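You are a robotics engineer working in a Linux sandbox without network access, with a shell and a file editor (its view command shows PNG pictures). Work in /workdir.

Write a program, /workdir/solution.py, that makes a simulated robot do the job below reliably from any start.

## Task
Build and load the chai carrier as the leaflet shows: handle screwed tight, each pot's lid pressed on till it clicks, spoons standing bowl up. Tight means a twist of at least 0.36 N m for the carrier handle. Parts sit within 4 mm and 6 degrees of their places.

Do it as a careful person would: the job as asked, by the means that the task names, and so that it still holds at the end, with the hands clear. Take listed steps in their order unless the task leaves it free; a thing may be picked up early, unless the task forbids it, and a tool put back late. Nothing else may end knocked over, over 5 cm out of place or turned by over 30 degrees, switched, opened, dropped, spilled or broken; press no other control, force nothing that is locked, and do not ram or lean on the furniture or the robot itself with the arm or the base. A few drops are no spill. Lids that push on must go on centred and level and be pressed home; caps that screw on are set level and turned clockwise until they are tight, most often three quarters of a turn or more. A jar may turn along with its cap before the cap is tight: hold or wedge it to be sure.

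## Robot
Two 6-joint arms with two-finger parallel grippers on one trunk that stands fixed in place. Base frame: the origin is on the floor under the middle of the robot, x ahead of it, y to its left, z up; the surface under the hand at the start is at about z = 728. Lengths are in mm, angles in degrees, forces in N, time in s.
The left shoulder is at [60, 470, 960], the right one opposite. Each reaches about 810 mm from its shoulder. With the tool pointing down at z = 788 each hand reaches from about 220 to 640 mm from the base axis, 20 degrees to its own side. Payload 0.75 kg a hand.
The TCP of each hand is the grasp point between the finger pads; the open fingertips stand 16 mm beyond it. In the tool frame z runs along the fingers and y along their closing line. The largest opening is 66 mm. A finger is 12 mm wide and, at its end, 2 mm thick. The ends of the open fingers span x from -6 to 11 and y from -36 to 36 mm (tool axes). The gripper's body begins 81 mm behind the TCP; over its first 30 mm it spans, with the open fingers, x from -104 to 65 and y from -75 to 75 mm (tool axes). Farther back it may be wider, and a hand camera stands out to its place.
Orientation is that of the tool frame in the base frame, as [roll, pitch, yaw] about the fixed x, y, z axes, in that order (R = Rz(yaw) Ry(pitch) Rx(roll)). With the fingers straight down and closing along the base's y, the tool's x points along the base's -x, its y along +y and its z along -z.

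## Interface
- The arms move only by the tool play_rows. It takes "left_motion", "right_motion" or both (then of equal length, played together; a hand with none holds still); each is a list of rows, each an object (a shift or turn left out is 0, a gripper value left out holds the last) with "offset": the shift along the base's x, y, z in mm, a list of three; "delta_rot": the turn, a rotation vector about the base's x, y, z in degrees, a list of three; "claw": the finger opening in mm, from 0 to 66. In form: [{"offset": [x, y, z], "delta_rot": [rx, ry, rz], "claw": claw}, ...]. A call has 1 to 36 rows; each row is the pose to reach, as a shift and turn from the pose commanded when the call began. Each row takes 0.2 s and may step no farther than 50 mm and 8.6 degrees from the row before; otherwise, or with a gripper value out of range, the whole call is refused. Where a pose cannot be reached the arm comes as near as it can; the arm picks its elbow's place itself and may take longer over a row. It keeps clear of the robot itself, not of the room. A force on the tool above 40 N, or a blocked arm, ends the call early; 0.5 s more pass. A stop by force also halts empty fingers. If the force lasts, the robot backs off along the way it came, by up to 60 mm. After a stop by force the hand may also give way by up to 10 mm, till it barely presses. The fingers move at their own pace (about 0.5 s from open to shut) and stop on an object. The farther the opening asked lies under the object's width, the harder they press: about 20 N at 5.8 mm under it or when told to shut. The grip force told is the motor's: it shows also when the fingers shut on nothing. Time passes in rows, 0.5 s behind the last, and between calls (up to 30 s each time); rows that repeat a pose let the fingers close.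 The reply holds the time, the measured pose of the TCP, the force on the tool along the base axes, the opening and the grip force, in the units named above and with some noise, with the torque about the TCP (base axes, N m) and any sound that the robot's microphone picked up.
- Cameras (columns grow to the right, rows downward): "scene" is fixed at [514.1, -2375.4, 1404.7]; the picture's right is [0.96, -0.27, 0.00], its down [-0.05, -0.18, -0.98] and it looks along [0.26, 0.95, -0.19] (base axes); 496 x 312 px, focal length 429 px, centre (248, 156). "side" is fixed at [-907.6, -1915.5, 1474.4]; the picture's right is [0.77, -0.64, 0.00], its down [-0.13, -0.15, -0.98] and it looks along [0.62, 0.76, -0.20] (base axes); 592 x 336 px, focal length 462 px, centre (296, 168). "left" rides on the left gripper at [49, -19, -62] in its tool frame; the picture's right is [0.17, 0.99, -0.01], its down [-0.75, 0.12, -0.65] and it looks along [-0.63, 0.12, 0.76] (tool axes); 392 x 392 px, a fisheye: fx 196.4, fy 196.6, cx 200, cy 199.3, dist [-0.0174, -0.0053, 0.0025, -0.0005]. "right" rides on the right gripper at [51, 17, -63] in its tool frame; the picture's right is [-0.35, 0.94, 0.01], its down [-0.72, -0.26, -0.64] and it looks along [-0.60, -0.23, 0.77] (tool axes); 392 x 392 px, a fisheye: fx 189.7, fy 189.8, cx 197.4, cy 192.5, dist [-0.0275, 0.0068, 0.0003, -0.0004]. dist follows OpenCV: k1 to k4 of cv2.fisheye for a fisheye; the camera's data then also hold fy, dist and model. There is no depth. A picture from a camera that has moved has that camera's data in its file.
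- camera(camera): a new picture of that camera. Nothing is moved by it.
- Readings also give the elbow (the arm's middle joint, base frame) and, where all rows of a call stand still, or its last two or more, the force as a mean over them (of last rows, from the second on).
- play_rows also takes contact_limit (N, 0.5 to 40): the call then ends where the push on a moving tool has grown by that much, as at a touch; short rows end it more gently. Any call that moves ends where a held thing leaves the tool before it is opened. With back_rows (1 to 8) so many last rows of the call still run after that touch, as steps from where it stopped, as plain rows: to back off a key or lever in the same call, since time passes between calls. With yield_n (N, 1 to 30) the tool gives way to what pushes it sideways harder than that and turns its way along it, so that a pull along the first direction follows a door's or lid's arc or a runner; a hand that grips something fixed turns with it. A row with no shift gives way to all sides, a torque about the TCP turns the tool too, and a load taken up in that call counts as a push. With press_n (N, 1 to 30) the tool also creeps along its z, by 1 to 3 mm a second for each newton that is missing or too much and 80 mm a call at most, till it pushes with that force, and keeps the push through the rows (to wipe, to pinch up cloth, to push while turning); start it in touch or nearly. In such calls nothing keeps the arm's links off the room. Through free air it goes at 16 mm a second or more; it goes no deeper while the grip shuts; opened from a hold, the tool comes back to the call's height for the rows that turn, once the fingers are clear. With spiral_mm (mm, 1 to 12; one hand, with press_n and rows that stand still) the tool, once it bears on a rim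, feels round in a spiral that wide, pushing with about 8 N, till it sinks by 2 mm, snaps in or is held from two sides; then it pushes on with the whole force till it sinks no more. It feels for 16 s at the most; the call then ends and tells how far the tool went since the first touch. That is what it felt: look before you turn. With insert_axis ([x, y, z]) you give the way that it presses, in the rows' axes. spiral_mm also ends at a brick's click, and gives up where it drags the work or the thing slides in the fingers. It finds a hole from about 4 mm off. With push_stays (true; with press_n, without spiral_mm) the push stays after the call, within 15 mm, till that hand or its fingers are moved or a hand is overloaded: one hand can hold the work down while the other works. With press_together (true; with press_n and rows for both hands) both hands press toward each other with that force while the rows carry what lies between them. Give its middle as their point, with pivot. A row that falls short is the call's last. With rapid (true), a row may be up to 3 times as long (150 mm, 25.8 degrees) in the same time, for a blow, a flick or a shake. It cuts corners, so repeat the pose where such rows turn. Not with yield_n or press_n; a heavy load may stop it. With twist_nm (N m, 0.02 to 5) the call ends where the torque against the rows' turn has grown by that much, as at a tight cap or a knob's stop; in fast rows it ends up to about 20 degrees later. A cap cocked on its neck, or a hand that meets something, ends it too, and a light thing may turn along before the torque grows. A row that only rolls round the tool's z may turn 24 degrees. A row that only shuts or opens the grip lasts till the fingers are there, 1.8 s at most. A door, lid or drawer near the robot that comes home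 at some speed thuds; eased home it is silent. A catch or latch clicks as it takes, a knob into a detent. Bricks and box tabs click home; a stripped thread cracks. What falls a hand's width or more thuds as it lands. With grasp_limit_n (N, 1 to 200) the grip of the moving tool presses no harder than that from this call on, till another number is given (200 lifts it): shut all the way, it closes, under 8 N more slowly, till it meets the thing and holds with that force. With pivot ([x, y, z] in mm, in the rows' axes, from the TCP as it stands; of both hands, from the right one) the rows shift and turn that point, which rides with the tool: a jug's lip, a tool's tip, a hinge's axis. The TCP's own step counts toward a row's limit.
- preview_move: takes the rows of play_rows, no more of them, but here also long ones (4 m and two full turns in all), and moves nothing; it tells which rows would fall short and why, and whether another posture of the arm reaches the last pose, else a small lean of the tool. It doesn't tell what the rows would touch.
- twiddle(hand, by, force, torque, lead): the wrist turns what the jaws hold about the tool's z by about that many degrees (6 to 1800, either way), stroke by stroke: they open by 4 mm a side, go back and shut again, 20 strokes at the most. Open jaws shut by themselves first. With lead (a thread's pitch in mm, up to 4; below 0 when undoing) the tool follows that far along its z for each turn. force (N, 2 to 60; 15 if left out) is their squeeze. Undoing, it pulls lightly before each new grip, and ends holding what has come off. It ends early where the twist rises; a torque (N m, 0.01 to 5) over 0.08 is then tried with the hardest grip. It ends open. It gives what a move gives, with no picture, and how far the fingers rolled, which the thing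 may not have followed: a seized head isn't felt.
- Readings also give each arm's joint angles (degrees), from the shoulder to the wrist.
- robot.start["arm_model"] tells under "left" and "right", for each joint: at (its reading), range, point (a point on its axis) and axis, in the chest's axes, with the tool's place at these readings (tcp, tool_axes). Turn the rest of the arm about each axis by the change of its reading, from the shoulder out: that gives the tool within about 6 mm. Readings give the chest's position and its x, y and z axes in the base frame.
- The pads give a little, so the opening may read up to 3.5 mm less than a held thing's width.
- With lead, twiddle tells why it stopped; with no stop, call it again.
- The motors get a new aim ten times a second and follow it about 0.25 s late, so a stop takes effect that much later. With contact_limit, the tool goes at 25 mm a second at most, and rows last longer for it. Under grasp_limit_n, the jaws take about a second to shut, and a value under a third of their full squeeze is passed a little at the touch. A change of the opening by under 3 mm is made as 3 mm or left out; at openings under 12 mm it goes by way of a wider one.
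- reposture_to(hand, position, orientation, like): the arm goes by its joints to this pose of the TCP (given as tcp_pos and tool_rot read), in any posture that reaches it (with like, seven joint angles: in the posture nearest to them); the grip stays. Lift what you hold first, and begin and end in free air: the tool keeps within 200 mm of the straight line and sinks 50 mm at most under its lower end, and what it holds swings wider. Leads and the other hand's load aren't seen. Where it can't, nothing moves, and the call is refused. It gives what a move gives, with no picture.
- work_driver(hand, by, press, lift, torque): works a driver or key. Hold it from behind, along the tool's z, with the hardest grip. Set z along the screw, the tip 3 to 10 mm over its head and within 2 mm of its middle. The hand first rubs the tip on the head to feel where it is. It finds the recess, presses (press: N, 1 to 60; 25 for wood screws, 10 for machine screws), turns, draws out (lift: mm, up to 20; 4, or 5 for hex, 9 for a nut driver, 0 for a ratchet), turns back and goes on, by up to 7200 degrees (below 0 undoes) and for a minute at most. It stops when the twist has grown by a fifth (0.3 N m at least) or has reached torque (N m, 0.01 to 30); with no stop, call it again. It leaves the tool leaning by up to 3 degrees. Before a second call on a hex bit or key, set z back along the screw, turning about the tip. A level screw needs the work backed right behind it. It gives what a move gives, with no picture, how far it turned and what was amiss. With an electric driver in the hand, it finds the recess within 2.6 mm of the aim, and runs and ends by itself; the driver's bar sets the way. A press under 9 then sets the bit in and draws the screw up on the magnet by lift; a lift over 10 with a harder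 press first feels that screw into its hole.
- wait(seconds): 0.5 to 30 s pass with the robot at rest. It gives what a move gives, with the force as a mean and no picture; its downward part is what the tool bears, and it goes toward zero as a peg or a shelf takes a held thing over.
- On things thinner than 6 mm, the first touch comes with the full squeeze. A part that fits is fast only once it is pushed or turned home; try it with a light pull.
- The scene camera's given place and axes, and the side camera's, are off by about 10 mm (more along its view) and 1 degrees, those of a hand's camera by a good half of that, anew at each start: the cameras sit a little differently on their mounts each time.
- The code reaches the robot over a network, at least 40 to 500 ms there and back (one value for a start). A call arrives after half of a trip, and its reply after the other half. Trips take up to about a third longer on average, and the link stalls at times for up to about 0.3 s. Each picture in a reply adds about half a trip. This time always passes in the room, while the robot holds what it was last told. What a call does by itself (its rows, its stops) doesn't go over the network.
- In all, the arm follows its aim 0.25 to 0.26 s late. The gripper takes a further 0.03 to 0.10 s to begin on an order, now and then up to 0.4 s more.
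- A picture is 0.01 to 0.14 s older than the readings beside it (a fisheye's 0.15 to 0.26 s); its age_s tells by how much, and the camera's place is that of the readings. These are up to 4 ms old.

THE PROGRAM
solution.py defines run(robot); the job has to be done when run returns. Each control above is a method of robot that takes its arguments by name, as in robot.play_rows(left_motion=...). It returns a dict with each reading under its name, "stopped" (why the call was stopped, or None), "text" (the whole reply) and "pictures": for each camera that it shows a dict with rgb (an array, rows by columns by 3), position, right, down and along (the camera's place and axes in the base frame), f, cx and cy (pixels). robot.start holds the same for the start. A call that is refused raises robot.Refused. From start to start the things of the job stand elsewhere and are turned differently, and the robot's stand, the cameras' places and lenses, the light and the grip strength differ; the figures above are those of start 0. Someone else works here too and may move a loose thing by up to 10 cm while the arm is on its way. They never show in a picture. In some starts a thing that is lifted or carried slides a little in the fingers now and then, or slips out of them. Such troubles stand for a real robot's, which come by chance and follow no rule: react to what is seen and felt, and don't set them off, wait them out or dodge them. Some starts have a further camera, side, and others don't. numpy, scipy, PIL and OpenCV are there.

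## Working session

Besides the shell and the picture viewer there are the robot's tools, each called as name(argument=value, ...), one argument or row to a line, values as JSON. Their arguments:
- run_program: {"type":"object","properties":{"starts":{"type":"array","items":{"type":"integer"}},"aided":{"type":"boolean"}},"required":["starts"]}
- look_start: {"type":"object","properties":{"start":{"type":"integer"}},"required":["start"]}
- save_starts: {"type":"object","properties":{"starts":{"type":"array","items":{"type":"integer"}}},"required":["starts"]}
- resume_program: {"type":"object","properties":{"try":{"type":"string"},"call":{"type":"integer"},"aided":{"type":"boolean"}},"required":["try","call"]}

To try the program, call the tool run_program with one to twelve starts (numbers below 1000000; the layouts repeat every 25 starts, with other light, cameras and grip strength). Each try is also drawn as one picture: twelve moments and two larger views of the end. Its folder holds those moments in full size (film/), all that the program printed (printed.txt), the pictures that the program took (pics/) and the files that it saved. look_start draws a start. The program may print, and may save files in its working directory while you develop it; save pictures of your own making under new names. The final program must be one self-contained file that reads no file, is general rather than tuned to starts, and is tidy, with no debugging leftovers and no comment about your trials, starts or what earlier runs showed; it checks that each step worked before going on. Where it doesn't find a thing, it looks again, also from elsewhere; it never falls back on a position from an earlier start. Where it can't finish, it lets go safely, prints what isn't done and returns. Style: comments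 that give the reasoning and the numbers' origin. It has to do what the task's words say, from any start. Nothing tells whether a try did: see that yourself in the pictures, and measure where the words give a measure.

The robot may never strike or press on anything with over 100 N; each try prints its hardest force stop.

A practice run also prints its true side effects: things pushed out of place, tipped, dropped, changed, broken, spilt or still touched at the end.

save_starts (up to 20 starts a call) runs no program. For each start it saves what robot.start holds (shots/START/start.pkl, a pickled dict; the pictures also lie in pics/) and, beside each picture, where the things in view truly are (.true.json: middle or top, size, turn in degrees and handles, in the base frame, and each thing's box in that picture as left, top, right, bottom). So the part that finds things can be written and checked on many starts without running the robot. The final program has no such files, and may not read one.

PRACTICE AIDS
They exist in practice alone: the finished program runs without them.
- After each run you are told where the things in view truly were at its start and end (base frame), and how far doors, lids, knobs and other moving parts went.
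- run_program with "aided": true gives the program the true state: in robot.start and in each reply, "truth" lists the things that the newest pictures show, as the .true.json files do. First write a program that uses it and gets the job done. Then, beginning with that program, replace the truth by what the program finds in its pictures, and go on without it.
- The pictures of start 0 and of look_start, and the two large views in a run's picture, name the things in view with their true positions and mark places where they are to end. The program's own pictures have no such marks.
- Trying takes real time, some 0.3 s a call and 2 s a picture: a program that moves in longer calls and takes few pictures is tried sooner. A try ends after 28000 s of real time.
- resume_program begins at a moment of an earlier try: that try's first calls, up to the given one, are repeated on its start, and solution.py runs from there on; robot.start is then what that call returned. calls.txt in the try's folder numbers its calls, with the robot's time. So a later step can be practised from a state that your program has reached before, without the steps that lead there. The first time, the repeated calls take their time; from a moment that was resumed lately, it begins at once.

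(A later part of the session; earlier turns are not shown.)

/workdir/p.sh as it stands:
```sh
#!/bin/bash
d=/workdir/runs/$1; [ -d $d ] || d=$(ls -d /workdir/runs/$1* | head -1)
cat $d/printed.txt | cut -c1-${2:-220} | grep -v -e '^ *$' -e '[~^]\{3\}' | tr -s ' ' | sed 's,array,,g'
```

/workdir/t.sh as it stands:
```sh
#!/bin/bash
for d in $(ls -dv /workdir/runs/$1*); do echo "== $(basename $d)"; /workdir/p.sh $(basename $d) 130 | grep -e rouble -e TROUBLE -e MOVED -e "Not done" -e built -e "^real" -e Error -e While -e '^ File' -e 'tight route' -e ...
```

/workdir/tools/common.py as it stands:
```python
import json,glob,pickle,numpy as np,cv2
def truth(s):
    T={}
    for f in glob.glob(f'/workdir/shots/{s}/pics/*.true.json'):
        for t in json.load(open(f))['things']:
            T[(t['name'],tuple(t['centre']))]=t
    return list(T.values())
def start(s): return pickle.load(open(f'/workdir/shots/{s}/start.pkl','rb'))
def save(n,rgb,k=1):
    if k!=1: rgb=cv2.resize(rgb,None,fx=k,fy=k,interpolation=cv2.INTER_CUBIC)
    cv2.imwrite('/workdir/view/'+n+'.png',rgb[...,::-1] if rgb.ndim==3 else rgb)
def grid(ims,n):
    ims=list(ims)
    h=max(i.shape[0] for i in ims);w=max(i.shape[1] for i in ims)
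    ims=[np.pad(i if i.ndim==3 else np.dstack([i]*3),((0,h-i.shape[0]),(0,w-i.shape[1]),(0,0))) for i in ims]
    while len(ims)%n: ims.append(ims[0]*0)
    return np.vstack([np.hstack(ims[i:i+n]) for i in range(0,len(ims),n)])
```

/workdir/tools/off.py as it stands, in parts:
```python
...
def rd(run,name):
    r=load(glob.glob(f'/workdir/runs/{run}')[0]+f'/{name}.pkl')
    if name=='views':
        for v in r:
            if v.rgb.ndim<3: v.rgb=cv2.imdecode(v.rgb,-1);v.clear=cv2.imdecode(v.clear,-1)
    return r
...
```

run_program(
  starts=[7,8,10,13,20,23],
  aided=true,
)

```text
start 7: the program ran to its end; ended at 1185 s after 592 calls; force stops 0; side effects: chai rest on the floor; picture: runs/039_start7/film.png
truly, at the start (base frame, mm): carrier base middle [487.0, -118.0, 748.0], turned 81.0 degrees; spacer sleeve middle [605.0, -402.0, 737.0], turned 57.0 degrees; ring plate middle [312.0, -82.0, 737.0], turned -98.0 degrees; cutting glass middle [351.0, 141.0, 762.0], turned 4.0 degrees; cutting glass middle [378.0, -374.0, 762.0], turned 82.0 degrees; cutting glass middle [499.0, -447.0, 762.0], turned 84.0 degrees; cutting glass middle [413.0, 241.0, 762.0], turned -100.0 degrees; cutting glass middle [543.0, 149.0, 762.0], turned 52.0 degrees; cutting glass middle [681.0, 184.0, 762.0], turned 146.0 degrees; white sugar pot middle [473.0, 122.0, 755.0], turned -45.0 degrees; green fennel pot middle [343.0, 247.0, 755.0], turned -45.0 degrees; stirring spoon middle [239.0, -358.0, 786.0], turned -112.0 degrees; stirring spoon middle [222.0, -399.0, 786.0], turned -112.0 degrees; carrier handle middle [272.0, -380.0, 735.0], turned -12.0 degrees; white pot lid middle [211.0, -500.0, 733.0], turned 10.0 degrees; green pot lid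 middle [467.0, -326.0, 733.0], turned -156.0 degrees
truly, at the end (base frame, mm): carrier base middle [486.0, -119.0, 748.0], turned 81.0 degrees; spacer sleeve middle [486.0, -119.0, 742.0], turned 17.0 degrees; ring plate middle [431.0, -108.0, 752.0], turned 79.0 degrees; cutting glass middle [351.0, 141.0, 762.0], turned 4.0 degrees; cutting glass middle [378.0, -374.0, 762.0], turned 82.0 degrees; cutting glass middle [499.0, -447.0, 762.0], turned 84.0 degrees; cutting glass middle [413.0, 241.0, 762.0], turned -100.0 degrees; cutting glass middle [543.0, 149.0, 762.0], turned 52.0 degrees; cutting glass middle [681.0, 184.0, 762.0], turned 146.0 degrees; white sugar pot middle [473.0, 122.0, 755.0], turned -45.0 degrees; green fennel pot middle [343.0, 248.0, 755.0], turned -47.0 degrees; stirring spoon middle [239.0, -358.0, 786.0], turned -112.0 degrees; stirring spoon middle [222.0, -399.0, 786.0], turned -112.0 degrees; carrier handle middle [272.0, -380.0, 735.0], turned -13.0 degrees; white pot lid middle [211.0, -500.0, 733.0], turned 10.0 degrees; green pot lid middle [467.0, -326.0, 733.0], turned -156.0 degrees

start 8: the program ran to its end; ended at 1854 s after 1108 calls; force stops 1, the hardest at 40 N; side effects: none; picture: runs/039_start8/film.png
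truly, at the start (base frame, mm): carrier base middle [542.0, -37.0, 759.0], turned -89.0 degrees; spacer sleeve middle [473.0, -444.0, 748.0], turned 101.0 degrees; ring plate middle [361.0, -62.0, 749.0], turned 95.0 degrees; cutting glass middle [313.0, 165.0, 774.0], turned -13.0 degrees; cutting glass middle [267.0, 259.0, 774.0], turned -5.0 degrees; cutting glass middle [554.0, -288.0, 774.0], turned 44.0 degrees; cutting glass middle [463.0, 277.0, 774.0], turned 158.0 degrees; cutting glass middle [501.0, 184.0, 774.0], turned -85.0 degrees; cutting glass middle [643.0, 249.0, 774.0], turned 49.0 degrees; white sugar pot middle [692.0, -409.0, 766.0], turned 62.0 degrees; green fennel pot middle [379.0, 191.0, 766.0], turned 130.0 degrees; stirring spoon middle [375.0, -401.0, 797.0], turned -73.0 degrees; stirring spoon middle [388.0, -443.0, 797.0], turned -73.0 degrees; carrier handle middle [453.0, -337.0, 744.0], turned -39.0 degrees; white pot lid middle [593.0, -368.0, 745.0], turned 10.0 degrees; green pot lid middle [710.0, -317.0, 745.0], turned -84.0 degrees
truly, at the end (base frame, mm): carrier base middle [538.0, -44.0, 759.0], turned -91.0 degrees; ring plate middle [538.0, -44.0, 771.0], turned -91.0 degrees; cutting glass middle [496.0, -93.0, 779.0], turned 15.0 degrees; cutting glass middle [579.0, 82.0, 779.0], turned -20.0 degrees; cutting glass middle [577.0, -94.0, 779.0], turned -158.0 degrees; cutting glass middle [498.0, 83.0, 779.0], turned 56.0 degrees; cutting glass middle [579.0, 5.0, 779.0], turned 113.0 degrees; cutting glass middle [498.0, 6.0, 779.0], turned 26.0 degrees; white sugar pot middle [574.0, -175.0, 771.0], turned 133.0 degrees; green fennel pot middle [496.0, -171.0, 771.0], turned 172.0 degrees; stirring spoon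 middle [482.0, -41.0, 796.0], turned -27.0 degrees; stirring spoon middle [598.0, -47.0, 796.0], turned -30.0 degrees; carrier handle middle [538.0, -44.0, 844.0], turned -131.0 degrees; white pot lid middle [574.0, -175.0, 811.0], turned 28.0 degrees; green pot lid middle [496.0, -171.0, 811.0], turned 20.0 degrees; spoon block middle [374.0, -393.0, 749.0], turned -73.0 degrees

start 10: the program ran to its end; ended at 1307 s after 802 calls; force stops 0; side effects: none; picture: runs/039_start10/film.png
truly, at the start (base frame, mm): carrier base middle [538.0, 106.0, 762.0], turned -79.0 degrees; spacer sleeve middle [479.0, -291.0, 751.0], turned -127.0 degrees; ring plate middle [350.0, 88.0, 752.0], turned -77.0 degrees; cutting glass middle [305.0, 299.0, 777.0], turned -41.0 degrees; cutting glass middle [585.0, -160.0, 777.0], turned 17.0 degrees; cutting glass middle [224.0, 388.0, 777.0], turned 0.0 degrees; cutting glass middle [393.0, 354.0, 777.0], turned 146.0 degrees; cutting glass middle [548.0, 398.0, 777.0], turned 7.0 degrees; cutting glass middle [614.0, 505.0, 777.0], turned -144.0 degrees; white sugar pot middle [418.0, 458.0, 769.0], turned -132.0 degrees; green fennel pot middle [428.0, -318.0, 769.0], turned -53.0 degrees; stirring spoon middle [398.0, -167.0, 800.0], turned -104.0 degrees; stirring spoon middle [404.0, -208.0, 800.0], turned -5.0 degrees; carrier handle middle [450.0, -223.0, 746.0], turned 136.0 degrees; white pot lid middle [684.0, -230.0, 748.0], turned 57.0 degrees; green pot lid middle [570.0, -251.0, 748.0], turned 86.0 degrees
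truly, at the end (base frame, mm): carrier base middle [540.0, 106.0, 762.0], turned -78.0 degrees; spacer sleeve middle [540.0, 106.0, 756.0], turned 32.0 degrees; ring plate middle [539.0, 107.0, 774.0], turned -78.0 degrees; cutting glass middle [510.0, 50.0, 782.0], turned -130.0 degrees; cutting glass middle [588.0, 67.0, 782.0], turned 19.0 degrees; cutting glass middle [488.0, 148.0, 782.0], turned -169.0 degrees; cutting glass middle [568.0, 165.0, 782.0], turned -122.0 degrees; cutting glass middle [550.0, 239.0, 782.0], turned -61.0 degrees; cutting glass middle [472.0, 224.0, 782.0], turned 178.0 degrees; white sugar pot middle [605.0, -9.0, 774.0], turned 90.0 degrees; green fennel pot middle [527.0, -27.0, 774.0], turned -23.0 degrees; stirring spoon middle [593.0, 121.0, 799.0], turned 179.0 degrees; stirring spoon middle [479.0, 97.0, 799.0], turned 56.0 degrees; carrier handle middle [540.0, 106.0, 847.0], turned 160.0 degrees; white pot lid middle [605.0, -9.0, 814.0], turned 130.0 degrees; green pot lid middle [527.0, -27.0, 814.0], turned 108.0 degrees

start 13: the program ran to its end; ended at 895 s after 459 calls; force stops 0; side effects: none; picture: runs/039_start13/film.png
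truly, at the start (base frame, mm): carrier base middle [610.0, 28.0, 760.0], turned -88.0 degrees; spacer sleeve middle [528.0, -338.0, 749.0], turned -170.0 degrees; ring plate middle [410.0, 35.0, 749.0], turned 93.0 degrees; cutting glass middle [460.0, -244.0, 775.0], turned -84.0 degrees; cutting glass middle [375.0, 360.0, 775.0], turned -111.0 degrees; cutting glass middle [583.0, 251.0, 775.0], turned -74.0 degrees; cutting glass middle [479.0, 357.0, 775.0], turned -91.0 degrees; cutting glass middle [754.0, 384.0, 775.0], turned 18.0 degrees; cutting glass middle [386.0, 262.0, 775.0], turned -13.0 degrees; white sugar pot middle [534.0, -208.0, 767.0], turned -169.0 degrees; green fennel pot middle [489.0, 267.0, 767.0], turned 142.0 degrees; stirring spoon middle [387.0, -258.0, 798.0], turned -109.0 degrees; stirring spoon middle [384.0, -300.0, 798.0], turned 18.0 degrees; carrier handle middle [325.0, -259.0, 746.0], turned 159.0 degrees; white pot lid middle [610.0, -331.0, 745.0], turned -111.0 degrees; green pot lid middle [694.0, -189.0, 745.0], turned -38.0 degrees
truly, at the end (base frame, mm): carrier base middle [607.0, 31.0, 760.0], turned -88.0 degrees; spacer sleeve middle [607.0, 31.0, 754.0], turned -61.0 degrees; ring plate middle [563.0, 33.0, 768.0], turned 94.0 degrees; cutting glass middle [460.0, -244.0, 775.0], turned -84.0 degrees; cutting glass middle [375.0, 360.0, 775.0], turned -111.0 degrees; cutting glass middle [583.0, 251.0, 775.0], turned -74.0 degrees; cutting glass middle [479.0, 357.0, 775.0], turned -91.0 degrees; cutting glass middle [754.0, 384.0, 775.0], turned 18.0 degrees; cutting glass middle [386.0, 262.0, 775.0], turned -13.0 degrees; white sugar pot middle [534.0, -208.0, 767.0], turned -169.0 degrees; green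 fennel pot middle [489.0, 267.0, 767.0], turned 142.0 degrees; stirring spoon middle [387.0, -258.0, 798.0], turned -109.0 degrees; stirring spoon middle [384.0, -300.0, 798.0], turned 18.0 degrees; carrier handle middle [325.0, -259.0, 746.0], turned 159.0 degrees; white pot lid middle [610.0, -331.0, 745.0], turned -111.0 degrees; green pot lid middle [694.0, -189.0, 745.0], turned -38.0 degrees

start 20: the program ran to its end; ended at 478 s after 239 calls; force stops 0; side effects: none; picture: runs/039_start20/film.png
truly, at the start (base frame, mm): carrier base middle [592.0, -99.0, 746.0], turned -91.0 degrees; spacer sleeve middle [677.0, -355.0, 735.0], turned -56.0 degrees; ring plate middle [405.0, -137.0, 735.0], turned -94.0 degrees; cutting glass middle [380.0, 138.0, 760.0], turned -8.0 degrees; cutting glass middle [395.0, 245.0, 760.0], turned -136.0 degrees; cutting glass middle [580.0, -492.0, 760.0], turned -1.0 degrees; cutting glass middle [522.0, 261.0, 760.0], turned 24.0 degrees; cutting glass middle [614.0, -379.0, 760.0], turned -39.0 degrees; cutting glass middle [594.0, 113.0, 760.0], turned 138.0 degrees; white sugar pot middle [677.0, 223.0, 753.0], turned 165.0 degrees; green fennel pot middle [455.0, 122.0, 753.0], turned -161.0 degrees; stirring spoon middle [423.0, -414.0, 784.0], turned -131.0 degrees; stirring spoon middle [423.0, -460.0, 784.0], turned -169.0 degrees; carrier handle middle [383.0, -388.0, 733.0], turned -39.0 degrees; white pot lid middle [663.0, -450.0, 731.0], turned -120.0 degrees; green pot lid middle [531.0, -378.0, 731.0], turned -82.0 degrees
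truly, at the end (base frame, mm): carrier base middle [592.0, -99.0, 746.0], turned -91.0 degrees; spacer sleeve middle [677.0, -355.0, 735.0], turned -56.0 degrees; ring plate middle [405.0, -137.0, 735.0], turned -94.0 degrees; cutting glass middle [380.0, 138.0, 760.0], turned -8.0 degrees; cutting glass middle [395.0, 245.0, 760.0], turned -136.0 degrees; cutting glass middle [580.0, -492.0, 760.0], turned -1.0 degrees; cutting glass middle [522.0, 261.0, 760.0], turned 24.0 degrees; cutting glass middle [614.0, -379.0, 760.0], turned -39.0 degrees; cutting glass middle [594.0, 113.0, 760.0], turned 138.0 degrees; white sugar pot middle [677.0, 223.0, 753.0], turned 165.0 degrees; green fennel pot middle [455.0, 122.0, 753.0], turned -161.0 degrees; stirring spoon middle [423.0, -414.0, 784.0], turned -131.0 degrees; stirring spoon middle [423.0, -460.0, 784.0], turned -169.0 degrees; carrier handle middle [383.0, -388.0, 733.0], turned -39.0 degrees; white pot lid middle [663.0, -450.0, 731.0], turned -120.0 degrees; green pot lid middle [531.0, -378.0, 731.0], turned -82.0 degrees

start 23: the program ran to its end; ended at 1377 s after 852 calls; force stops 0; side effects: none; picture: runs/039_start23/film.png
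truly, at the start (base frame, mm): carrier base middle [564.0, -111.0, 749.0], turned -87.0 degrees; spacer sleeve middle [448.0, -389.0, 738.0], turned -103.0 degrees; ring plate middle [383.0, -107.0, 739.0], turned 89.0 degrees; cutting glass middle [377.0, 104.0, 764.0], turned 78.0 degrees; cutting glass middle [321.0, 161.0, 764.0], turned -96.0 degrees; cutting glass middle [590.0, 107.0, 764.0], turned -9.0 degrees; cutting glass middle [461.0, 231.0, 764.0], turned 89.0 degrees; cutting glass middle [612.0, -325.0, 764.0], turned 0.0 degrees; cutting glass middle [428.0, -514.0, 764.0], turned -65.0 degrees; white sugar pot middle [606.0, 183.0, 756.0], turned 63.0 degrees; green fennel pot middle [473.0, 92.0, 756.0], turned 87.0 degrees; stirring spoon middle [354.0, -387.0, 787.0], turned -7.0 degrees; stirring spoon middle [357.0, -433.0, 787.0], turned 166.0 degrees; carrier handle middle [288.0, -349.0, 728.0], turned 144.0 degrees; white pot lid middle [715.0, -415.0, 735.0], turned 117.0 degrees; green pot lid middle [530.0, -448.0, 735.0], turned -40.0 degrees
truly, at the end (base frame, mm): carrier base middle [551.0, -86.0, 749.0], turned -80.0 degrees; spacer sleeve middle [551.0, -86.0, 743.0], turned 71.0 degrees; ring plate middle [551.0, -87.0, 762.0], turned 99.0 degrees; cutting glass middle [503.0, -46.0, 769.0], turned -20.0 degrees; cutting glass middle [567.0, 47.0, 769.0], turned -16.0 degrees; cutting glass middle [580.0, -30.0, 769.0], turned 0.0 degrees; cutting glass middle [489.0, 32.0, 769.0], turned 78.0 degrees; cutting glass middle [520.0, -143.0, 769.0], turned -40.0 degrees; cutting glass middle [600.0, -131.0, 769.0], turned -75.0 degrees; white sugar pot middle [611.0, -208.0, 761.0], turned 12.0 degrees; green fennel pot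 middle [534.0, -221.0, 761.0], turned 164.0 degrees; stirring spoon middle [607.0, -81.0, 786.0], turned 157.0 degrees; stirring spoon middle [497.0, -100.0, 786.0], turned 172.0 degrees; carrier handle middle [551.0, -86.0, 834.0], turned -142.0 degrees; white pot lid middle [611.0, -208.0, 801.0], turned -114.0 degrees; green pot lid middle [534.0, -221.0, 801.0], turned 19.0 degrees
```

```bash
cd /workdir; ./t.sh 039 22; ./p.sh 039_start7 170 | sed -n '/CHECKPOINT 1 /,$p' | head -30;  ./p.sh 039_start13 170 | sed -n '/CHECKPOINT 1 /,$p' | head -30
```

```text
== 039_start7
[184/65] !!MOVED ring plate [484.0, -115.0, 778.0] [471.0, -116.0, 771.0] 30 hands [582, 22]
[185/65] !!MOVED ring plate [471.0, -116.0, 771.0] [431.0, -108.0, 752.0] 24 hands [577, 68]
[185/65] !!MOVED plate rest [315.0, -79.0, 728.0] [276.0, -74.0, 728.0] 0 hands [562, 208]
Trouble with the carrier within reach: the plate is not where it should be.
[210/71] TROUBLE at bring_near>grasp>look_closely
Trouble with the carrier within reach: the plate is not where it should be.
[245/79] TROUBLE at bring_near>grasp>look_closely
While clearing the left hand: the rest cannot be placed as it is held.
While clearing the left hand: the rest cannot be placed as it is held.
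[268/79] robot says {'heard': 'thud'}
[269/79] robot says {'heard': 'thud'}
Trouble with the carrier within reach: the rest is nowhere to be seen.
[313/100] TROUBLE at bring_near>one
Trouble with the carrier within reach: the rest is nowhere to be seen.
[359/121] TROUBLE at bring_near>one
Trouble with the carrier within reach: the rest is nowhere to be seen.
[405/142] TROUBLE at bring_near>one
Trouble with the carrier and the plate's rest back in their places: the rest is nowhere to be seen.
[408/142] TROUBLE at put_back>one
Trouble with the carrier and the plate's rest back in their places: the rest is nowhere to be seen.
[451/163] TROUBLE at put_back>one
Trouble with the carrier and the plate's rest back in their places: the rest is nowhere to be seen.
== 039_start8
Trouble with the ring plate on the base: the plate cannot be placed as it is held.
[134/47] TROUBLE at insert>hover>best_place
[135/47] robot says {'stopped': 'stopped in row 4 (right hand): the force on the tool passed its limit at 40 N (the readings ar
While clearing the right hand: the right arm was stopped on its way: stopped in row 4 (right hand): the force on the tool passed i
Trouble with the ring plate on the base: the carrier is not where it was.
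[166/57] TROUBLE at insert>hover
Trouble with the ring plate on the base: the carrier is not where it was.
[235/84] TROUBLE at insert>hover
Trouble with glass 4 in its hole: the glass does not keep still in the fingers.
[707/150] TROUBLE at insert>hover
The carrier is built and loaded.
real 1749 MB 744 cpu 113
== 039_start10
[87/38] !!MOVED green fennel pot [428.0, -318.0, 769.0] [386.0, -379.0, 769.0] 0 hands [828, 144]
Trouble with the green pot in its hole: the green pot is not where it should be.
[583/95] TROUBLE at insert>fetch>pick>grasp>look_closely
The carrier is built and loaded.
real 1347 MB 737 cpu 103
== 039_start13
[149/50] !!MOVED ring plate [597.0, 32.0, 797.0] [571.0, 30.0, 770.0] 30 hands [21, 549]
Trouble with the carrier within reach: the plate is not where it should be.
[174/56] TROUBLE at bring_near>grasp>look_closely
Trouble with the carrier within reach: the plate is not where it should be.
[211/64] TROUBLE at bring_near>grasp>look_closely
Trouble with the carrier within reach: the plate is not where it should be.
[283/89] TROUBLE at bring_near>grasp>look_closely
Trouble with the carrier within reach: the plate is not where it should be.
[353/113] TROUBLE at bring_near>grasp>look_closely
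Trouble with the carrier within reach: the plate is not where it should be.
[425/138] TROUBLE at bring_near>grasp>look_closely
Not done: the carrier within reach; the handle screwed on tight; glass 1 in its hole; glass 2 in its hole; glass 3 in its hole; gl
real 735 MB 394 cpu 90
== 039_start20
Trouble with the sleeve on the stud: no hand can get at the sleeve.
[84/38] TROUBLE at insert>fetch>pick>grasp
Trouble with the sleeve on the stud: no hand can get at the sleeve.
[95/42] TROUBLE at insert>fetch>pick>grasp
Trouble with the sleeve on the stud: no hand can get at the sleeve.
[142/63] TROUBLE at insert>fetch>pick>grasp
Trouble with the sleeve on the stud: no hand can get at the sleeve.
[189/84] TROUBLE at insert>fetch>pick>grasp
Trouble with the sleeve on the stud: no hand can get at the sleeve.
[236/105] TROUBLE at insert>fetch>pick>grasp
Not done: the sleeve on the stud; the ring plate on the base; the carrier within reach; the handle screwed on tight; glass 1 in it
real 377 MB 395 cpu 52
== 039_start23
[132/47] !!MOVED ring plate [563.0, -110.0, 775.0] [563.0, -110.0, 762.0] 1 hands [612, 34]
[175/54] tight route 0.32
The carrier is built and loaded.
real 1359 MB 717 cpu 117
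[145/59] CHECKPOINT 1 clock 298.3
[145/59] PLAN plate right True 0.64 0.0 0.0 [-0. 37.5 4.5] [ 483.4 -116.8 756.8]
[149/60] seen plate 1.82 [-0.2 0. -0.1 -0. 0. -0. ]
[157/60] at [ 1. -1.6 -1.7 0.2 0.2 -0.2]
[158/60] width 47.1 [ 0.8 -1.5 -1.7 0.2 0.1 -0.3]
[160/61] hold plate 0.86 172 [-0.2 -0.1 -0.2 -0. -0.2 -0.3] 47.1
[163/62] hold plate 0.92 173 [ 0.1 -0.2 -0.1 -0.1 0.1 -0.1] 47.1
[163/62] carrier 0.98 90 [-4.1 2.1 -0.1 0.2 0. 0.2]
[165/63] hold plate 0.92 173 [-0. -0. 0. 0. 0.1 -0. ] 47.1
[165/63] carrier 0.97 94 [-0.3 -0. -1.2 0.3 -0.1 0. ]
[170/63] over [-0.3 -0.8 2.7]
[171/63] enter 1.0 [ 1.1 0.8 -0.5] [2.3 2.6 7.9]
[172/63] enter 1.8 [-2. 0.1 -5.1] [13.2 12. -4.7]
[173/63] down False [1.5 1.5 4.8] [(([-5.4, 2.2]), 29.0, 22)]
[176/64] hold plate 0.89 170 [ 2. 0.1 -1.2 0.6 -13. 0.4] 47.1
[176/64] carrier 0.94 103 [ 0.2 -0.3 -0.4 0.3 -0.1 0. ]
[178/65] hold plate 0.95 170 [-0.1 0. 0.1 0. 0.3 0. ] 47.1
[178/65] carrier 0.67 42 [ 1. -2.9 0.1 -0. -0. 0.5]
[180/65] over [-0.4 -0.4 2.6]
[181/65] enter 1.0 [ 0.8 0.9 -3.1] [-3.7 -4.3 5.3]
[182/65] enter 1.8 [-0.6 -0.5 -8.1] [20.7 15. -5.2]
[183/65] down True [-1.2 0.6 0.9] [(([-3.8, -1.6]), 27.0, 23)]
[184/65] !!MOVED ring plate [484.0, -115.0, 778.0] [471.0, -116.0, 771.0] 30 hands [582, 22]
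[185/65] !!MOVED ring plate [471.0, -116.0, 771.0] [431.0, -108.0, 752.0] 24 hands [577, 68]
[185/65] !!MOVED plate rest [315.0, -79.0, 728.0] [276.0, -74.0, 728.0] 0 hands [562, 208]
[186/66] carrier 0.21 246 [ 1.4 -0.6 0.4 0. 0.4 -0.5]
[186/66] INSPECT plate 0.3 0.38 0.64 [-0.9 -1.6 0.6] 2.08 []
[186/66] CHECKPOINT 2 clock 364.9
[195/68] tow gap 17.26
[195/68] PLAN rest left True 2.85 6.99 7.0 [-89. 25.4 19.2] [584.6 136.6 718.8]
[128/46] CHECKPOINT 1 clock 258.1
[128/46] PLAN plate left True 2.25 42.0 42.0 [ -0. -42.2 4.6] [607.9 36.2 771.6]
[132/47] seen plate 1.63 [ 2.5 0.3 -1.1 0. 0. 0.1]
[134/47] at [-0.2 -0.3 -0.3 0. 0.1 -0. ]
[135/47] width 47.3 [-0.1 -1.5 0. 0. 0.2 -0. ]
[137/48] hold plate 0.9 326 [ 6.8 0. 12.5 -0.2 23.5 -0.3] 47.3
[139/49] hold plate 0.9 327 [-0.2 -0. 0. 0. -0.1 0.1] 47.3
[139/49] carrier 0.74 202 [-1.2 1.1 -0.7 -0.2 -0.1 0. ]
[141/50] hold plate 0.93 325 [-0.1 0. 0.2 -0.2 -0. -0.1] 47.3
[141/50] carrier 0.81 198 [ 0.2 -0.1 -0.4 -0.3 -0.1 -0.1]
[146/50] over [0.9 0.4 3.4]
[147/50] enter 1.0 [ 1.1 -0.9 -8.8] [-3. 2.8 2. ]
[148/50] down True [-0.4 1.7 -3.2] [(([ -1.3, -10. ]), 35.0, 22)]
[149/50] !!MOVED ring plate [597.0, 32.0, 797.0] [571.0, 30.0, 770.0] 30 hands [21, 549]
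[151/51] carrier 0.24 361 [11.5 11. 2.1 -0.4 0.1 8.8]
[151/51] INSPECT plate 0.38 0.41 0.89 [ 4.4 -2. 0. ] 0.73 []
[151/51] CHECKPOINT 2 clock 291.7
[158/53] tow gap 27.44
[158/53] PLAN rest right True 2.42 0.03 0.0 [ 89. -21.5 19. ] [ 593.6 -177. 731.2]
[161/54] seen rest 2.11 [-0.7 -0.3 0.4 0. 0. 0.1]
[165/54] at [-0.7 0.5 -1.7 -0.1 -0.1 0. ]
[166/54] width 11.0 [-0.6 0.7 -1.7 -0.1 -0.1 0. ]
[168/55] hold rest 0.82 108 [-0.2 -0.2 1.1 -0. -2. 0.1] 11.0
[170/55] PLAN plate left True 1.91 35.0 35.0 [ -0. -41.4 4.8] [413.5 41.9 772.2]
[174/56] seen plate 0.32 [ 2.4 2.7 0.5 0. 0. -0.2]
Trouble with the carrier within reach: the plate is not where it should be.
[174/56] TROUBLE at bring_near>grasp>look_closely
[181/57] hold rest 0.8 107 [-0.2 0.1 -0.1 0.2 0.6 -0.1] 11.0
[183/57] put [-0.5 0.2 -0.1]
[186/58] seen rest 1.49 [1.1 1.5 0.7 0. 0. 0.1]
```

```bash
cd /workdir/tools; cat hist.py; python3 hist.py 039_start13 'ring plate' 134 150; python3 hist.py 039_start7 'ring plate' 157 184; ../p.sh 039_start8 170 | sed -n '/CHECKPOINT 1 /,/CHECKPOINT 2 /p' | grep -v -e '] at' | cut -c1-130;  python3 hist.py 039_start8 'ring plate' 125 300; ../p.sh 039_start23 170 | sed -n '/CHECKPOINT 1 /,/CHECKPOINT 2 /p'
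```

```text
from off import *
# hist.py RUN name [a b]: true history of a thing
last=None;a,b=map(int,sys.argv[3:5]) if len(sys.argv)>3 else (0,1e9)
for l in rd(sys.argv[1],'log'):
    T=[(t['centre'],t['yaw'],t['tilt'],t['foot_top_z']) for t in l[3].get('truth',[]) if sys.argv[2] in t['name']]
    new=[t for t in T if t not in (last or [])]
    if new and a<=l[0]<=b and 'left_tcp_pos' in l[3]: print(l[0],l[1],l[3].get('clock'),str(new).replace('.0',''),'L',np.round(l[3]['left_tcp_pos']),'R',np.round(l[3]['right_tcp_pos']))
    last=T or last
135 play_rows 271.6 [([410, 33, 749], 93, 0, [748, 751])] L [368.  43. 748.] R [ 355. -414. 1010.]
136 play_rows 273.3 [([410, 34, 776], 93, 1, [773, 779])] L [367.  43. 776.] R [ 355. -414. 1010.]
138 play_rows 277.6 [([593, 31, 824], 92, 22, [793, 854])] L [556.  46. 804.] R [ 355. -414. 1010.]
140 play_rows 279.5 [([594, 30, 826], 92, 22, [796, 855])] L [557.  45. 806.] R [ 355. -414. 1010.]
142 play_rows 281.1 [([595, 31, 813], 91, 22, [784, 843])] L [558.  46. 793.] R [ 355. -414. 1010.]
143 play_rows 282.2 [([596, 31, 814], 91, 22, [784, 844])] L [559.  47. 794.] R [ 355. -414. 1010.]
144 play_rows 283.3 [([596, 31, 816], 91, 22, [786, 847])] L [559.  47. 796.] R [ 355. -414. 1010.]
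145 play_rows 284.6 [([598, 30, 821], 91, 23, [791, 851])] L [561.  46. 801.] R [ 355. -414. 1010.]
146 play_rows 285.7 [([598, 30, 822], 92, 23, [791, 852])] L [561.  46. 801.] R [ 355. -414. 1010.]
147 play_rows 287.3 [([598, 29, 809], 91, 22, [779, 839])] L [561.  45. 789.] R [ 355. -414. 1010.]
148 play_rows 288.6 [([597, 32, 797], 91, 22, [767, 827])] L [560.  48. 777.] R [ 355. -414. 1010.]
149 play_rows 289.9 [([571, 30, 770], 92, 30, [732, 809])] L [560.  47. 777.] R [ 355. -414. 1010.]
150 play_rows 291.7 [([563, 30, 768], 92, 28, [732, 804])] L [517.  44. 805.] R [ 355. -414. 1010.]
158 play_rows 319.0 [([313, -81, 737], -98, 0, [736, 739])] L [ 365.  403. 1012.] R [351. -87. 743.]
159 play_rows 320.7 [([311, -85, 764], -98, 1, [760, 768])] L [ 365.  403. 1012.] R [350. -91. 770.]
161 play_rows 326.1 [([394, -59, 864], -178, 1, [860, 868])] L [ 365.  403. 1012.] R [396. -98. 870.]
162 play_rows 330.1 [([487, -122, 784], 81, 0, [781, 786])] L [ 365.  403. 1012.] R [ 449. -116.  790.]
164 play_rows 332.3 [([488, -119, 787], 81, 1, [784, 790])] L [ 365.  403. 1012.] R [ 450. -114.  793.]
166 play_rows 334.1 [([490, -117, 778], 81, 0, [775, 780])] L [ 365.  403. 1012.] R [ 452. -111.  783.]
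167 play_rows 335.3 [([489, -115, 778], 81, 1, [775, 781])] L [ 365.  403. 1012.] R [ 452. -110.  784.]
168 play_rows 336.4 [([489, -116, 778], 81, 1, [775, 780])] L [ 365.  403. 1012.] R [ 451. -111.  783.]
169 play_rows 337.6 [([490, -116, 781], 81, 1, [778, 784])] L [ 365.  403. 1012.] R [ 453. -111.  786.]
170 play_rows 338.8 [([489, -117, 779], 81, 0, [777, 782])] L [ 365.  403. 1012.] R [ 452. -112.  785.]
171 play_rows 340.5 [([490, -116, 778], 81, 3, [772, 783])] L [ 365.  403. 1012.] R [ 453. -110.  782.]
172 play_rows 343.7 [([487, -116, 778], 81, 9, [762, 794])] L [ 365.  403. 1012.] R [ 450. -111.  777.]
173 play_rows 345.3 [([488, -114, 779], 81, 22, [749, 809])] L [ 365.  403. 1012.] R [ 453. -109.  769.]
174 play_rows 347.0 [([491, -119, 798], 80, 13, [778, 818])] L [ 365.  403. 1012.] R [ 454. -114.  794.]
175 play_rows 348.6 [([489, -117, 799], 81, 13, [779, 820])] L [ 365.  403. 1012.] R [ 454. -112.  795.]
177 play_rows 351.2 [([489, -119, 788], 81, 1, [784, 792])] L [ 365.  403. 1012.] R [ 452. -114.  793.]
179 play_rows 353.5 [([490, -118, 780], 81, 0, [777, 782])] L [ 365.  403. 1012.] R [ 454. -113.  784.]
180 play_rows 354.7 [([489, -117, 780], 81, 0, [777, 782])] L [ 365.  403. 1012.] R [ 452. -112.  784.]
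181 play_rows 356.4 [([490, -115, 778], 81, 5, [770, 786])] L [ 365.  403. 1012.] R [ 454. -111.  778.]
182 play_rows 359.6 [([487, -117, 778], 81, 12, [760, 796])] L [ 365.  403. 1012.] R [ 452. -112.  774.]
183 play_rows 361.2 [([484, -115, 778], 81, 23, [747, 809])] L [ 365.  403. 1012.] R [ 452. -111.  764.]
184 play_rows 362.9 [([471, -116, 771], 81, 30, [732, 810])] L [ 365.  403. 1012.] R [ 450. -112.  765.]
[111/42] CHECKPOINT 1 clock 228.1
[111/42] PLAN plate right True 1.27 14.0 14.0 [ -0. -39. 4.9] [541.2 -41.4 766.4]
[115/43] seen plate 1.83 [ 0.5 -0.6 0.1 0.1 0. -0. ]
[119/43] width 46.9 [ 0.7 0.3 0.5 0.1 -0. -0.1]
[121/44] hold plate 0.91 193 [ 0.1 -0.2 -0.4 -0.3 0.4 0.1] 46.9
[123/45] hold plate 0.85 193 [-0. -0. 0.1 0.1 0.2 0.1] 46.9
[123/45] carrier 0.95 145 [-0.6 3. -0.5 -0.2 0.3 0.4]
[125/46] hold plate 0.88 193 [ 0. -0.1 -0. -0. 0. -0. ] 46.9
[125/46] carrier 0.77 162 [-2.9 3.3 -1.3 -0.1 -0.3 -0.3]
[129/46] over [-0.4 0.4 3.7]
[130/46] enter 1.0 [-1.1 -0.4 -4.1] [-14.5 -14.8 6.6]
[131/46] down False [2.3 3.5 8. ] [(([-6.9, 3.1]), 34.0, 18)]
[134/47] hold plate 0.86 177 [ 1.9 0.1 -0.6 -0. -16.7 0.1] 45.6
[134/47] carrier 0.82 174 [ 0.9 -0.4 -2.3 -0.5 -0.4 0.1]
Trouble with the ring plate on the base: the plate cannot be placed as it is held.
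[134/47] TROUBLE at insert>hover>best_place
[135/47] robot says {'stopped': 'stopped in row 4 (right hand): the force on the tool passed its limit at 40 N (the readings are f
While clearing the right hand: the right arm was stopped on its way: stopped in row 4 (right hand): the force on the tool passed i
[138/48] hold plate 0.89 173 [ 0.5 -0. -0.9 -0.1 -4.7 -0.1] 45.6
[140/48] put [1.6 0.6 0.2]
[143/49] seen plate 1.93 [ 1.8 0.9 0. 0. -0. 0. ]
[146/50] carrier 0.81 331 [ 1.3 -3.1 -3.8 -0.4 0.3 0.2]
[152/53] looked again [('glass', ([649. , 238.1, 771.2]), 12), ('green lid', ([ 707.3, -327.2, 740.9]), 11), ('white pot', ([ 688.
[152/53] PLAN plate right True 1.5 14.02 14.0 [ -0. -43.9 3.7] [544. -40.2 766.2]
[155/54] seen plate 1.9 [-0.6 -0.6 0. 0.1 0. 0.1]
[160/54] width 46.9 [ 0.3 -1.5 -0.9 0.2 0.2 -0.4]
[162/55] hold plate 0.95 146 [-0. 0.2 -0.4 -0. -0.3 0.3] 46.9
[164/56] hold plate 0.94 146 [-0. 0.1 0.1 0. 0. -0. ] 46.9
[164/56] carrier 0.9 20 [ 0. -0.8 -1.9 -0. -0.1 0.6]
[166/57] hold plate 0.92 143 [-0.1 0. 0.1 0.1 1.2 -0. ] 46.9
[166/57] carrier 1.0 1 [ 0.5 0.5 0. 0. -0. -0.1]
Trouble with the ring plate on the base: the carrier is not where it was.
[166/57] TROUBLE at insert>hover
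[169/58] hold plate 0.96 143 [-0. -0.2 -0.1 -0.1 -0.2 0. ] 46.9
[171/58] put [ 0.7 1.2 -0.5]
[174/59] seen plate 1.98 [1.3 1.8 0.9 0.1 0. 0.2]
[178/60] carrier 0.81 334 [-0.3 -0.1 -3.6 -0.4 0.2 -0.1]
[219/80] looked again [('glass', ([469.4, 269. , 770.9]), 10), ('glass', ([507.2, 175.3, 770.6]), 11), ('glass', ([649.2, 238. , 7
[219/80] PLAN plate right True 1.79 21.01 21.0 [-49.8 0. 5. ] [543.9 -39.9 766.4]
[223/81] seen plate 1.89 [-0.2 -0.1 0.5 -0. 0. -0. ]
[229/81] width 26.9 [ 0.7 0.2 0.5 -0.1 -0.2 0.1]
[231/82] hold plate 0.93 158 [-0. -0.1 -0.2 -0.4 -0.1 0.3] 26.9
[233/83] hold plate 0.92 158 [ 0. -0. 0. -0.1 0.1 -0. ] 26.9
[233/83] carrier 0.72 39 [-1.1 -0.6 -1.6 0. 0.1 -0.3]
[235/84] hold plate 0.94 158 [ 0.1 0.1 -0.1 0.1 -1.3 0. ] 26.9
[235/84] carrier 0.78 36 [ 1. 0.5 -1.6 -0.1 0. 0.1]
Trouble with the ring plate on the base: the carrier is not where it was.
[235/84] TROUBLE at insert>hover
[237/85] hold plate 0.91 158 [-0.1 -0.1 0. 0. 0.1 0. ] 26.9
[239/85] put [ 1.7 1.5 -0.2]
[242/86] seen plate 1.85 [ 1.4 1.4 0.3 -0. 0. 0.3]
[245/87] carrier 0.85 336 [ 0.1 -0.2 -3.5 -0.4 0.3 0. ]
[288/108] looked again [('glass', ([649.3, 238.1, 770.9]), 13)]
[288/108] PLAN plate right True 1.85 14.01 14.0 [ 0. 43.9 3.7] [543.7 -40. 766.5]
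[293/109] seen plate 1.91 [-0.9 -0.5 -0.1 0.1 0. 0.1]
[296/109] width 46.9 [ 0.6 -0.2 1.2 0.1 0.2 0.1]
[298/110] hold plate 0.97 190 [ 2.8 -0.2 -1.5 0. -13.4 0.2] 46.9
[300/111] hold plate 0.92 199 [ 0.4 -0. -0.4 -0. -3.4 0. ] 46.9
[300/111] carrier 0.91 22 [ 0. -1.3 -2.3 -0. 0.2 -0.1]
[302/112] hold plate 0.89 198 [-0.2 0.1 0.1 0. 1.2 0. ] 46.9
[302/112] carrier 0.82 54 [ 1.3 0. -1.5 -0.1 -0.1 -0.1]
[304/113] hold plate 0.93 201 [ 0.3 -0.1 -0.3 -0. -2.5 -0. ] 46.9
[304/113] carrier 1.0 22 [ 0. -2.3 -1.5 -0. 0.1 0. ]
[307/113] over [0.2 0.3 2.6]
[308/113] enter 1.0 [ 2.6 2.4 -0.6] [-3.1 -3.9 6.6]
[309/113] enter 1.8 [ -3.5 -2. -14.7] [ 8. 7.8 -7.3]
[310/113] down True [-2.1 -0.6 -0.9] [(([-1., 1.]), 33.0, 5)]
[313/114] carrier 0.97 288 [ 0.8 -2.9 -0.3 -0.3 0.2 0.4]
[313/114] INSPECT plate 1.97 1.95 0.72 [0. 0. 0.] 0.49 [(([-1., 1.]), 39.0, 0)]
[313/114] CHECKPOINT 2 clock 569.1
126 play_rows 253.4 [([545, -32, 789], 91, 0, [786, 792])] L [ 352.  420. 1010.] R [506. -34. 794.]
127 play_rows 254.5 [([545, -31, 789], 91, 1, [786, 792])] L [ 352.  420. 1010.] R [506. -34. 794.]
128 play_rows 255.6 [([544, -31, 790], 91, 1, [786, 793])] L [ 352.  420. 1010.] R [505. -34. 795.]
129 play_rows 256.7 [([545, -29, 792], 91, 1, [789, 796])] L [ 352.  420. 1010.] R [506. -32. 798.]
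130 play_rows 258.6 [([544, -30, 790], 91, 8, [776, 804])] L [ 352.  420. 1010.] R [505. -32. 790.]
131 play_rows 260.6 [([545, -26, 791], 91, 18, [765, 817])] L [ 352.  420. 1010.] R [509. -29. 784.]
132 play_rows 262.2 [([543, -29, 813], 91, 17, [789, 837])] L [ 352.  420. 1010.] R [506. -31. 807.]
133 play_rows 263.7 [([542, -30, 813], 91, 17, [789, 837])] L [ 352.  420. 1010.] R [505. -33. 806.]
135 play_rows 265.6 [([512, -33, 796], 91, 17, [766, 827])] L [ 352.  420. 1010.] R [476. -36. 790.]
136 play_rows 269.6 [([362, -63, 769], 95, 5, [760, 778])] L [ 352.  420. 1010.] R [324. -66. 772.]
137 reposture_to 270.4 [([360, -62, 769], 95, 5, [760, 778])] L [ 352.  420. 1010.] R [322. -65. 772.]
139 play_rows 272.1 [([361, -62, 755], 94, 0, [752, 758])] L [ 352.  420. 1010.] R [324. -64. 762.]
140 play_rows 273.4 [([363, -61, 749], 95, 0, [747, 750])] L [ 352.  420. 1010.] R [326. -63. 756.]
160 play_rows 308.6 [([363, -60, 749], 94, 0, [747, 750])] L [ 352.  420. 1010.] R [318. -66. 755.]
161 play_rows 310.3 [([361, -61, 775], 94, 0, [773, 778])] L [ 352.  420. 1010.] R [316. -67. 782.]
163 play_rows 315.5 [([539, -31, 797], 92, 0, [795, 799])] L [ 352.  420. 1010.] R [495. -35. 803.]
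165 play_rows 318.6 [([433, -35, 805], 91, 1, [800, 809])] L [ 352.  420. 1010.] R [388. -39. 810.]
167 play_rows 323.8 [([372, -84, 804], -48, 7, [787, 821])] L [ 352.  420. 1010.] R [403. -55. 817.]
168 play_rows 326.5 [([362, -62, 767], -85, 1, [764, 769])] L [ 352.  420. 1010.] R [405. -56. 777.]
170 play_rows 328.4 [([363, -62, 753], -85, 0, [751, 756])] L [ 352.  420. 1010.] R [406. -56. 763.]
171 play_rows 329.6 [([363, -61, 749], -85, 0, [747, 750])] L [ 352.  420. 1010.] R [407. -56. 758.]
230 play_rows 430.3 [([360, -62, 773], -85, 1, [769, 776])] L [ 351.  420. 1001.] R [ 369. -113.  783.]
232 play_rows 435.4 [([542, -34, 797], -88, 1, [793, 801])] L [ 351.  420. 1001.] R [546. -85. 809.]
234 play_rows 439.0 [([432, -37, 804], -88, 1, [800, 808])] L [ 351.  420. 1001.] R [437. -88. 814.]
236 play_rows 441.6 [([363, -60, 766], -85, 1, [763, 769])] L [ 351.  420. 1001.] R [ 372. -110.  776.]
238 play_rows 443.4 [([363, -62, 756], -85, 0, [753, 758])] L [ 351.  420. 1001.] R [ 372. -113.  766.]
239 play_rows 444.9 [([364, -60, 749], -85, 0, [747, 750])] L [ 351.  420. 1001.] R [ 374. -110.  758.]
240 play_rows 446.2 [([364, -59, 749], -85, 0, [747, 750])] L [ 351.  420. 1001.] R [ 374. -109.  758.]
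296 play_rows 544.5 [([365, -59, 749], -85, 0, [747, 750])] L [ 352.  419. 1002.] R [321. -66. 753.]
297 play_rows 546.0 [([364, -59, 768], -85, 13, [749, 786])] L [ 352.  419. 1002.] R [320. -66. 780.]
299 play_rows 550.5 [([540, -33, 792], -89, 4, [785, 799])] L [ 353.  419. 1002.] R [496. -39. 794.]
[110/42] CHECKPOINT 1 clock 211.6
[110/42] PLAN plate right True 0.75 7.0 7.0 [ -0. -38.2 4.8] [ 560.6 -111.7 761.3]
[113/43] seen plate 1.96 [-0.2 0.6 0.9 0. 0. 0. ]
[115/43] at [-0.4 0.2 -0.3 -0.1 -0.2 -0.2]
[116/43] width 47.1 [-1.2 1. -0.3 -0.4 -0.4 0. ]
[118/44] hold plate 0.93 189 [-0.7 -0.2 -0.2 -0.1 -0.1 0.4] 47.1
[120/45] hold plate 0.94 188 [ 0.1 -0.2 -0. -0.1 0.1 -0. ] 47.1
[120/45] carrier 0.92 118 [-2.9 4.3 -2.2 -0.2 -0.1 -0.2]
[122/46] hold plate 0.94 189 [-0. -0. 0. -0. 0. -0.] 47.1
[122/46] carrier 0.83 124 [ 0.2 -0.8 1.5 -0.3 -0.1 -0.1]
[124/47] hold plate 0.94 189 [-0. 0. 0. 0. 0. 0.] 47.1
[124/47] carrier 0.84 138 [-0.1 0.9 -2.6 -0.1 0. -0. ]
[128/47] over [ 0.2 -0. 2.8]
[129/47] enter 1.0 [ 1.5 0.5 -0.4] [3.4 3.2 7.2]
[130/47] enter 1.8 [-1.9 -1.4 -6.3] [19.5 14.8 -2.8]
[131/47] down True [ 0.6 -2.7 -2. ] [(([-0.1, -1. ]), 19.0, 27)]
[132/47] !!MOVED ring plate [563.0, -110.0, 775.0] [563.0, -110.0, 762.0] 1 hands [612, 34]
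[134/48] carrier 0.96 268 [ 4.1 -5.3 1.1 -0.5 -0.1 0.1]
[134/48] INSPECT plate 1.94 1.93 0.67 [-0. 0. -0.] 0.56 [(([0., 0.]), 39.0, 0)]
[134/48] CHECKPOINT 2 clock 243.6
```

```bash
cd /workdir; cat tools/st.py; for r in 02 03; do python3 tools/st.py $r plate; done 2>&1 | cut -c1-200 | tail -40
```

```text
import sys,glob,re
# st.py runglob kind : compact entry statistics
for d in sorted(glob.glob('/workdir/runs/'+sys.argv[1]+'*')):
    out=[];cur=None
    for l in open(d+'/printed.txt'):
        l=re.sub(r'\s+',' ',l.replace('array','')).strip();w=l.split(' ',1)[-1]
        if w.startswith('PLAN'):
            cur=sys.argv[2] in w[:18] and 'True' in w
            if cur: out.append('\n  '+l.split(' ')[0]+w[4:].split('[')[0])
        elif cur and w.startswith('over'): out.append(' |'+w[4:])
        elif cur and w.startswith(('enter','press')): out.append(' '+w.split(']')[0].split()[-1])
        elif cur and w.startswith('down'): out.append(' '+w[5]+w.split(']',1)[1].replace('(','').replace(')','').replace('[','').replace(']',''))
        elif cur and w.startswith('INSPECT'): out.append(' I'+w.split('[')[0].split(sys.argv[2])[-1])
    if out: print(d.split('/')[-1],''.join(out))
  [172/54] plate left True 0.96 21.0 21.0 
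  [216/62] plate right True 1.3 21.0 21.0 
038_start6 
  [105/42] plate left True 1.2 21.0 21.0  | [-0.2 1.8 3.4] -5.4 T -1., -0., 39.0, 0 I 1.77 1.79 0.7 
  [143/50] plate left True 0.59 0.0 0.0 
  [189/58] plate left True 0.95 14.0 14.0 
  [205/62] plate left True 1.84 14.0 14.0 
  [257/84] plate left True 2.73 14.0 14.0 
  [307/106] plate left True 3.62 14.0 14.0 
  [358/128] plate left True 4.5 14.0 14.0 
038_start9 
  [109/42] plate right True 1.56 21.0 21.0  | [1.7 1.3 7.4] -10.9 T -0., 0., 37.0, 1 I 1.96 1.96 0.7 
  [148/50] plate right True 0.38 7.0 7.0 
  [204/58] plate right True 0.89 14.0 14.0 
039_start10 
  [122/46] plate left True 0.75 7.0 7.0  | [-0.8 0.7 1.2] -2.2 -14.4 T 0.2, 1. , 36.0, 2 I 1.96 1.96 0.63 
  [163/55] plate left True 0.31 7.0 7.0 
  [210/64] plate right True 2.23 14.0 14.0 
039_start13 
  [128/46] plate left True 2.25 42.0 42.0  | [0.9 0.4 3.4] -8.8 T  -1.3, -10. , 35.0, 22 I 0.38 0.41 0.89 
  [170/55] plate left True 1.91 35.0 35.0 
  [207/63] plate left True 1.92 21.0 21.0 
  [279/88] plate left True 2.02 35.0 35.0 
  [349/112] plate left True 2.16 0.0 0.0 
  [421/137] plate left True 2.25 0.0 0.0 
039_start23 
  [110/42] plate right True 0.75 7.0 7.0  | [ 0.2 -0. 2.8] -0.4 -6.3 T -0.1, -1. , 19.0, 27 I 1.94 1.93 0.67 
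  [157/52] plate right True 0.34 0.0 0.0 
  [209/61] plate left True 1.32 14.0 14.0 
039_start7 
  [145/59] plate right True 0.64 0.0 0.0  | [-0.3 -0.8 2.7] -0.5 -5.1 F -5.4, 2.2, 29.0, 22 | [-0.4 -0.4 2.6] -3.1 -8.1 T -3.8, -1.6, 27.0, 23 I 0.3 0.38 0.64 
  [207/70] plate right True 0.16 0.0 0.0 
  [241/78] plate right True 0.22 0.0 0.0 
039_start8 
  [111/42] plate right True 1.27 14.0 14.0  | [-0.4 0.4 3.7] -4.1 F -6.9, 3.1, 34.0, 18
  [152/53] plate right True 1.5 14.02 14.0 
  [219/80] plate right True 1.79 21.01 21.0 
  [288/108] plate right True 1.85 14.01 14.0  | [0.2 0.3 2.6] -0.6 -14.7 T -1., 1., 33.0, 5 I 1.97 1.95 0.72 
  [341/118] plate right True 0.41 7.0 7.0 
  [388/127] plate left True 1.0 14.0 14.0 
```

```bash
cd /workdir/tools; cat > x.py <<'EOF'
from off import *
ims=[]
for run,idx in (('039_start7',(62,63)),('039_start8',(45,46,55,82)),('039_start23',(46,)),('039_start13',(49,))):
    V=rd(run,'views');R=rd(run,'rec')
    for i in idx:
        v=V[i];ims.append(cv2.resize(v.rgb[::-1,::-1],(392,392)))
save('a',grid(ims,4))
EOF
python3 x.py
```

```text
(no output)
```

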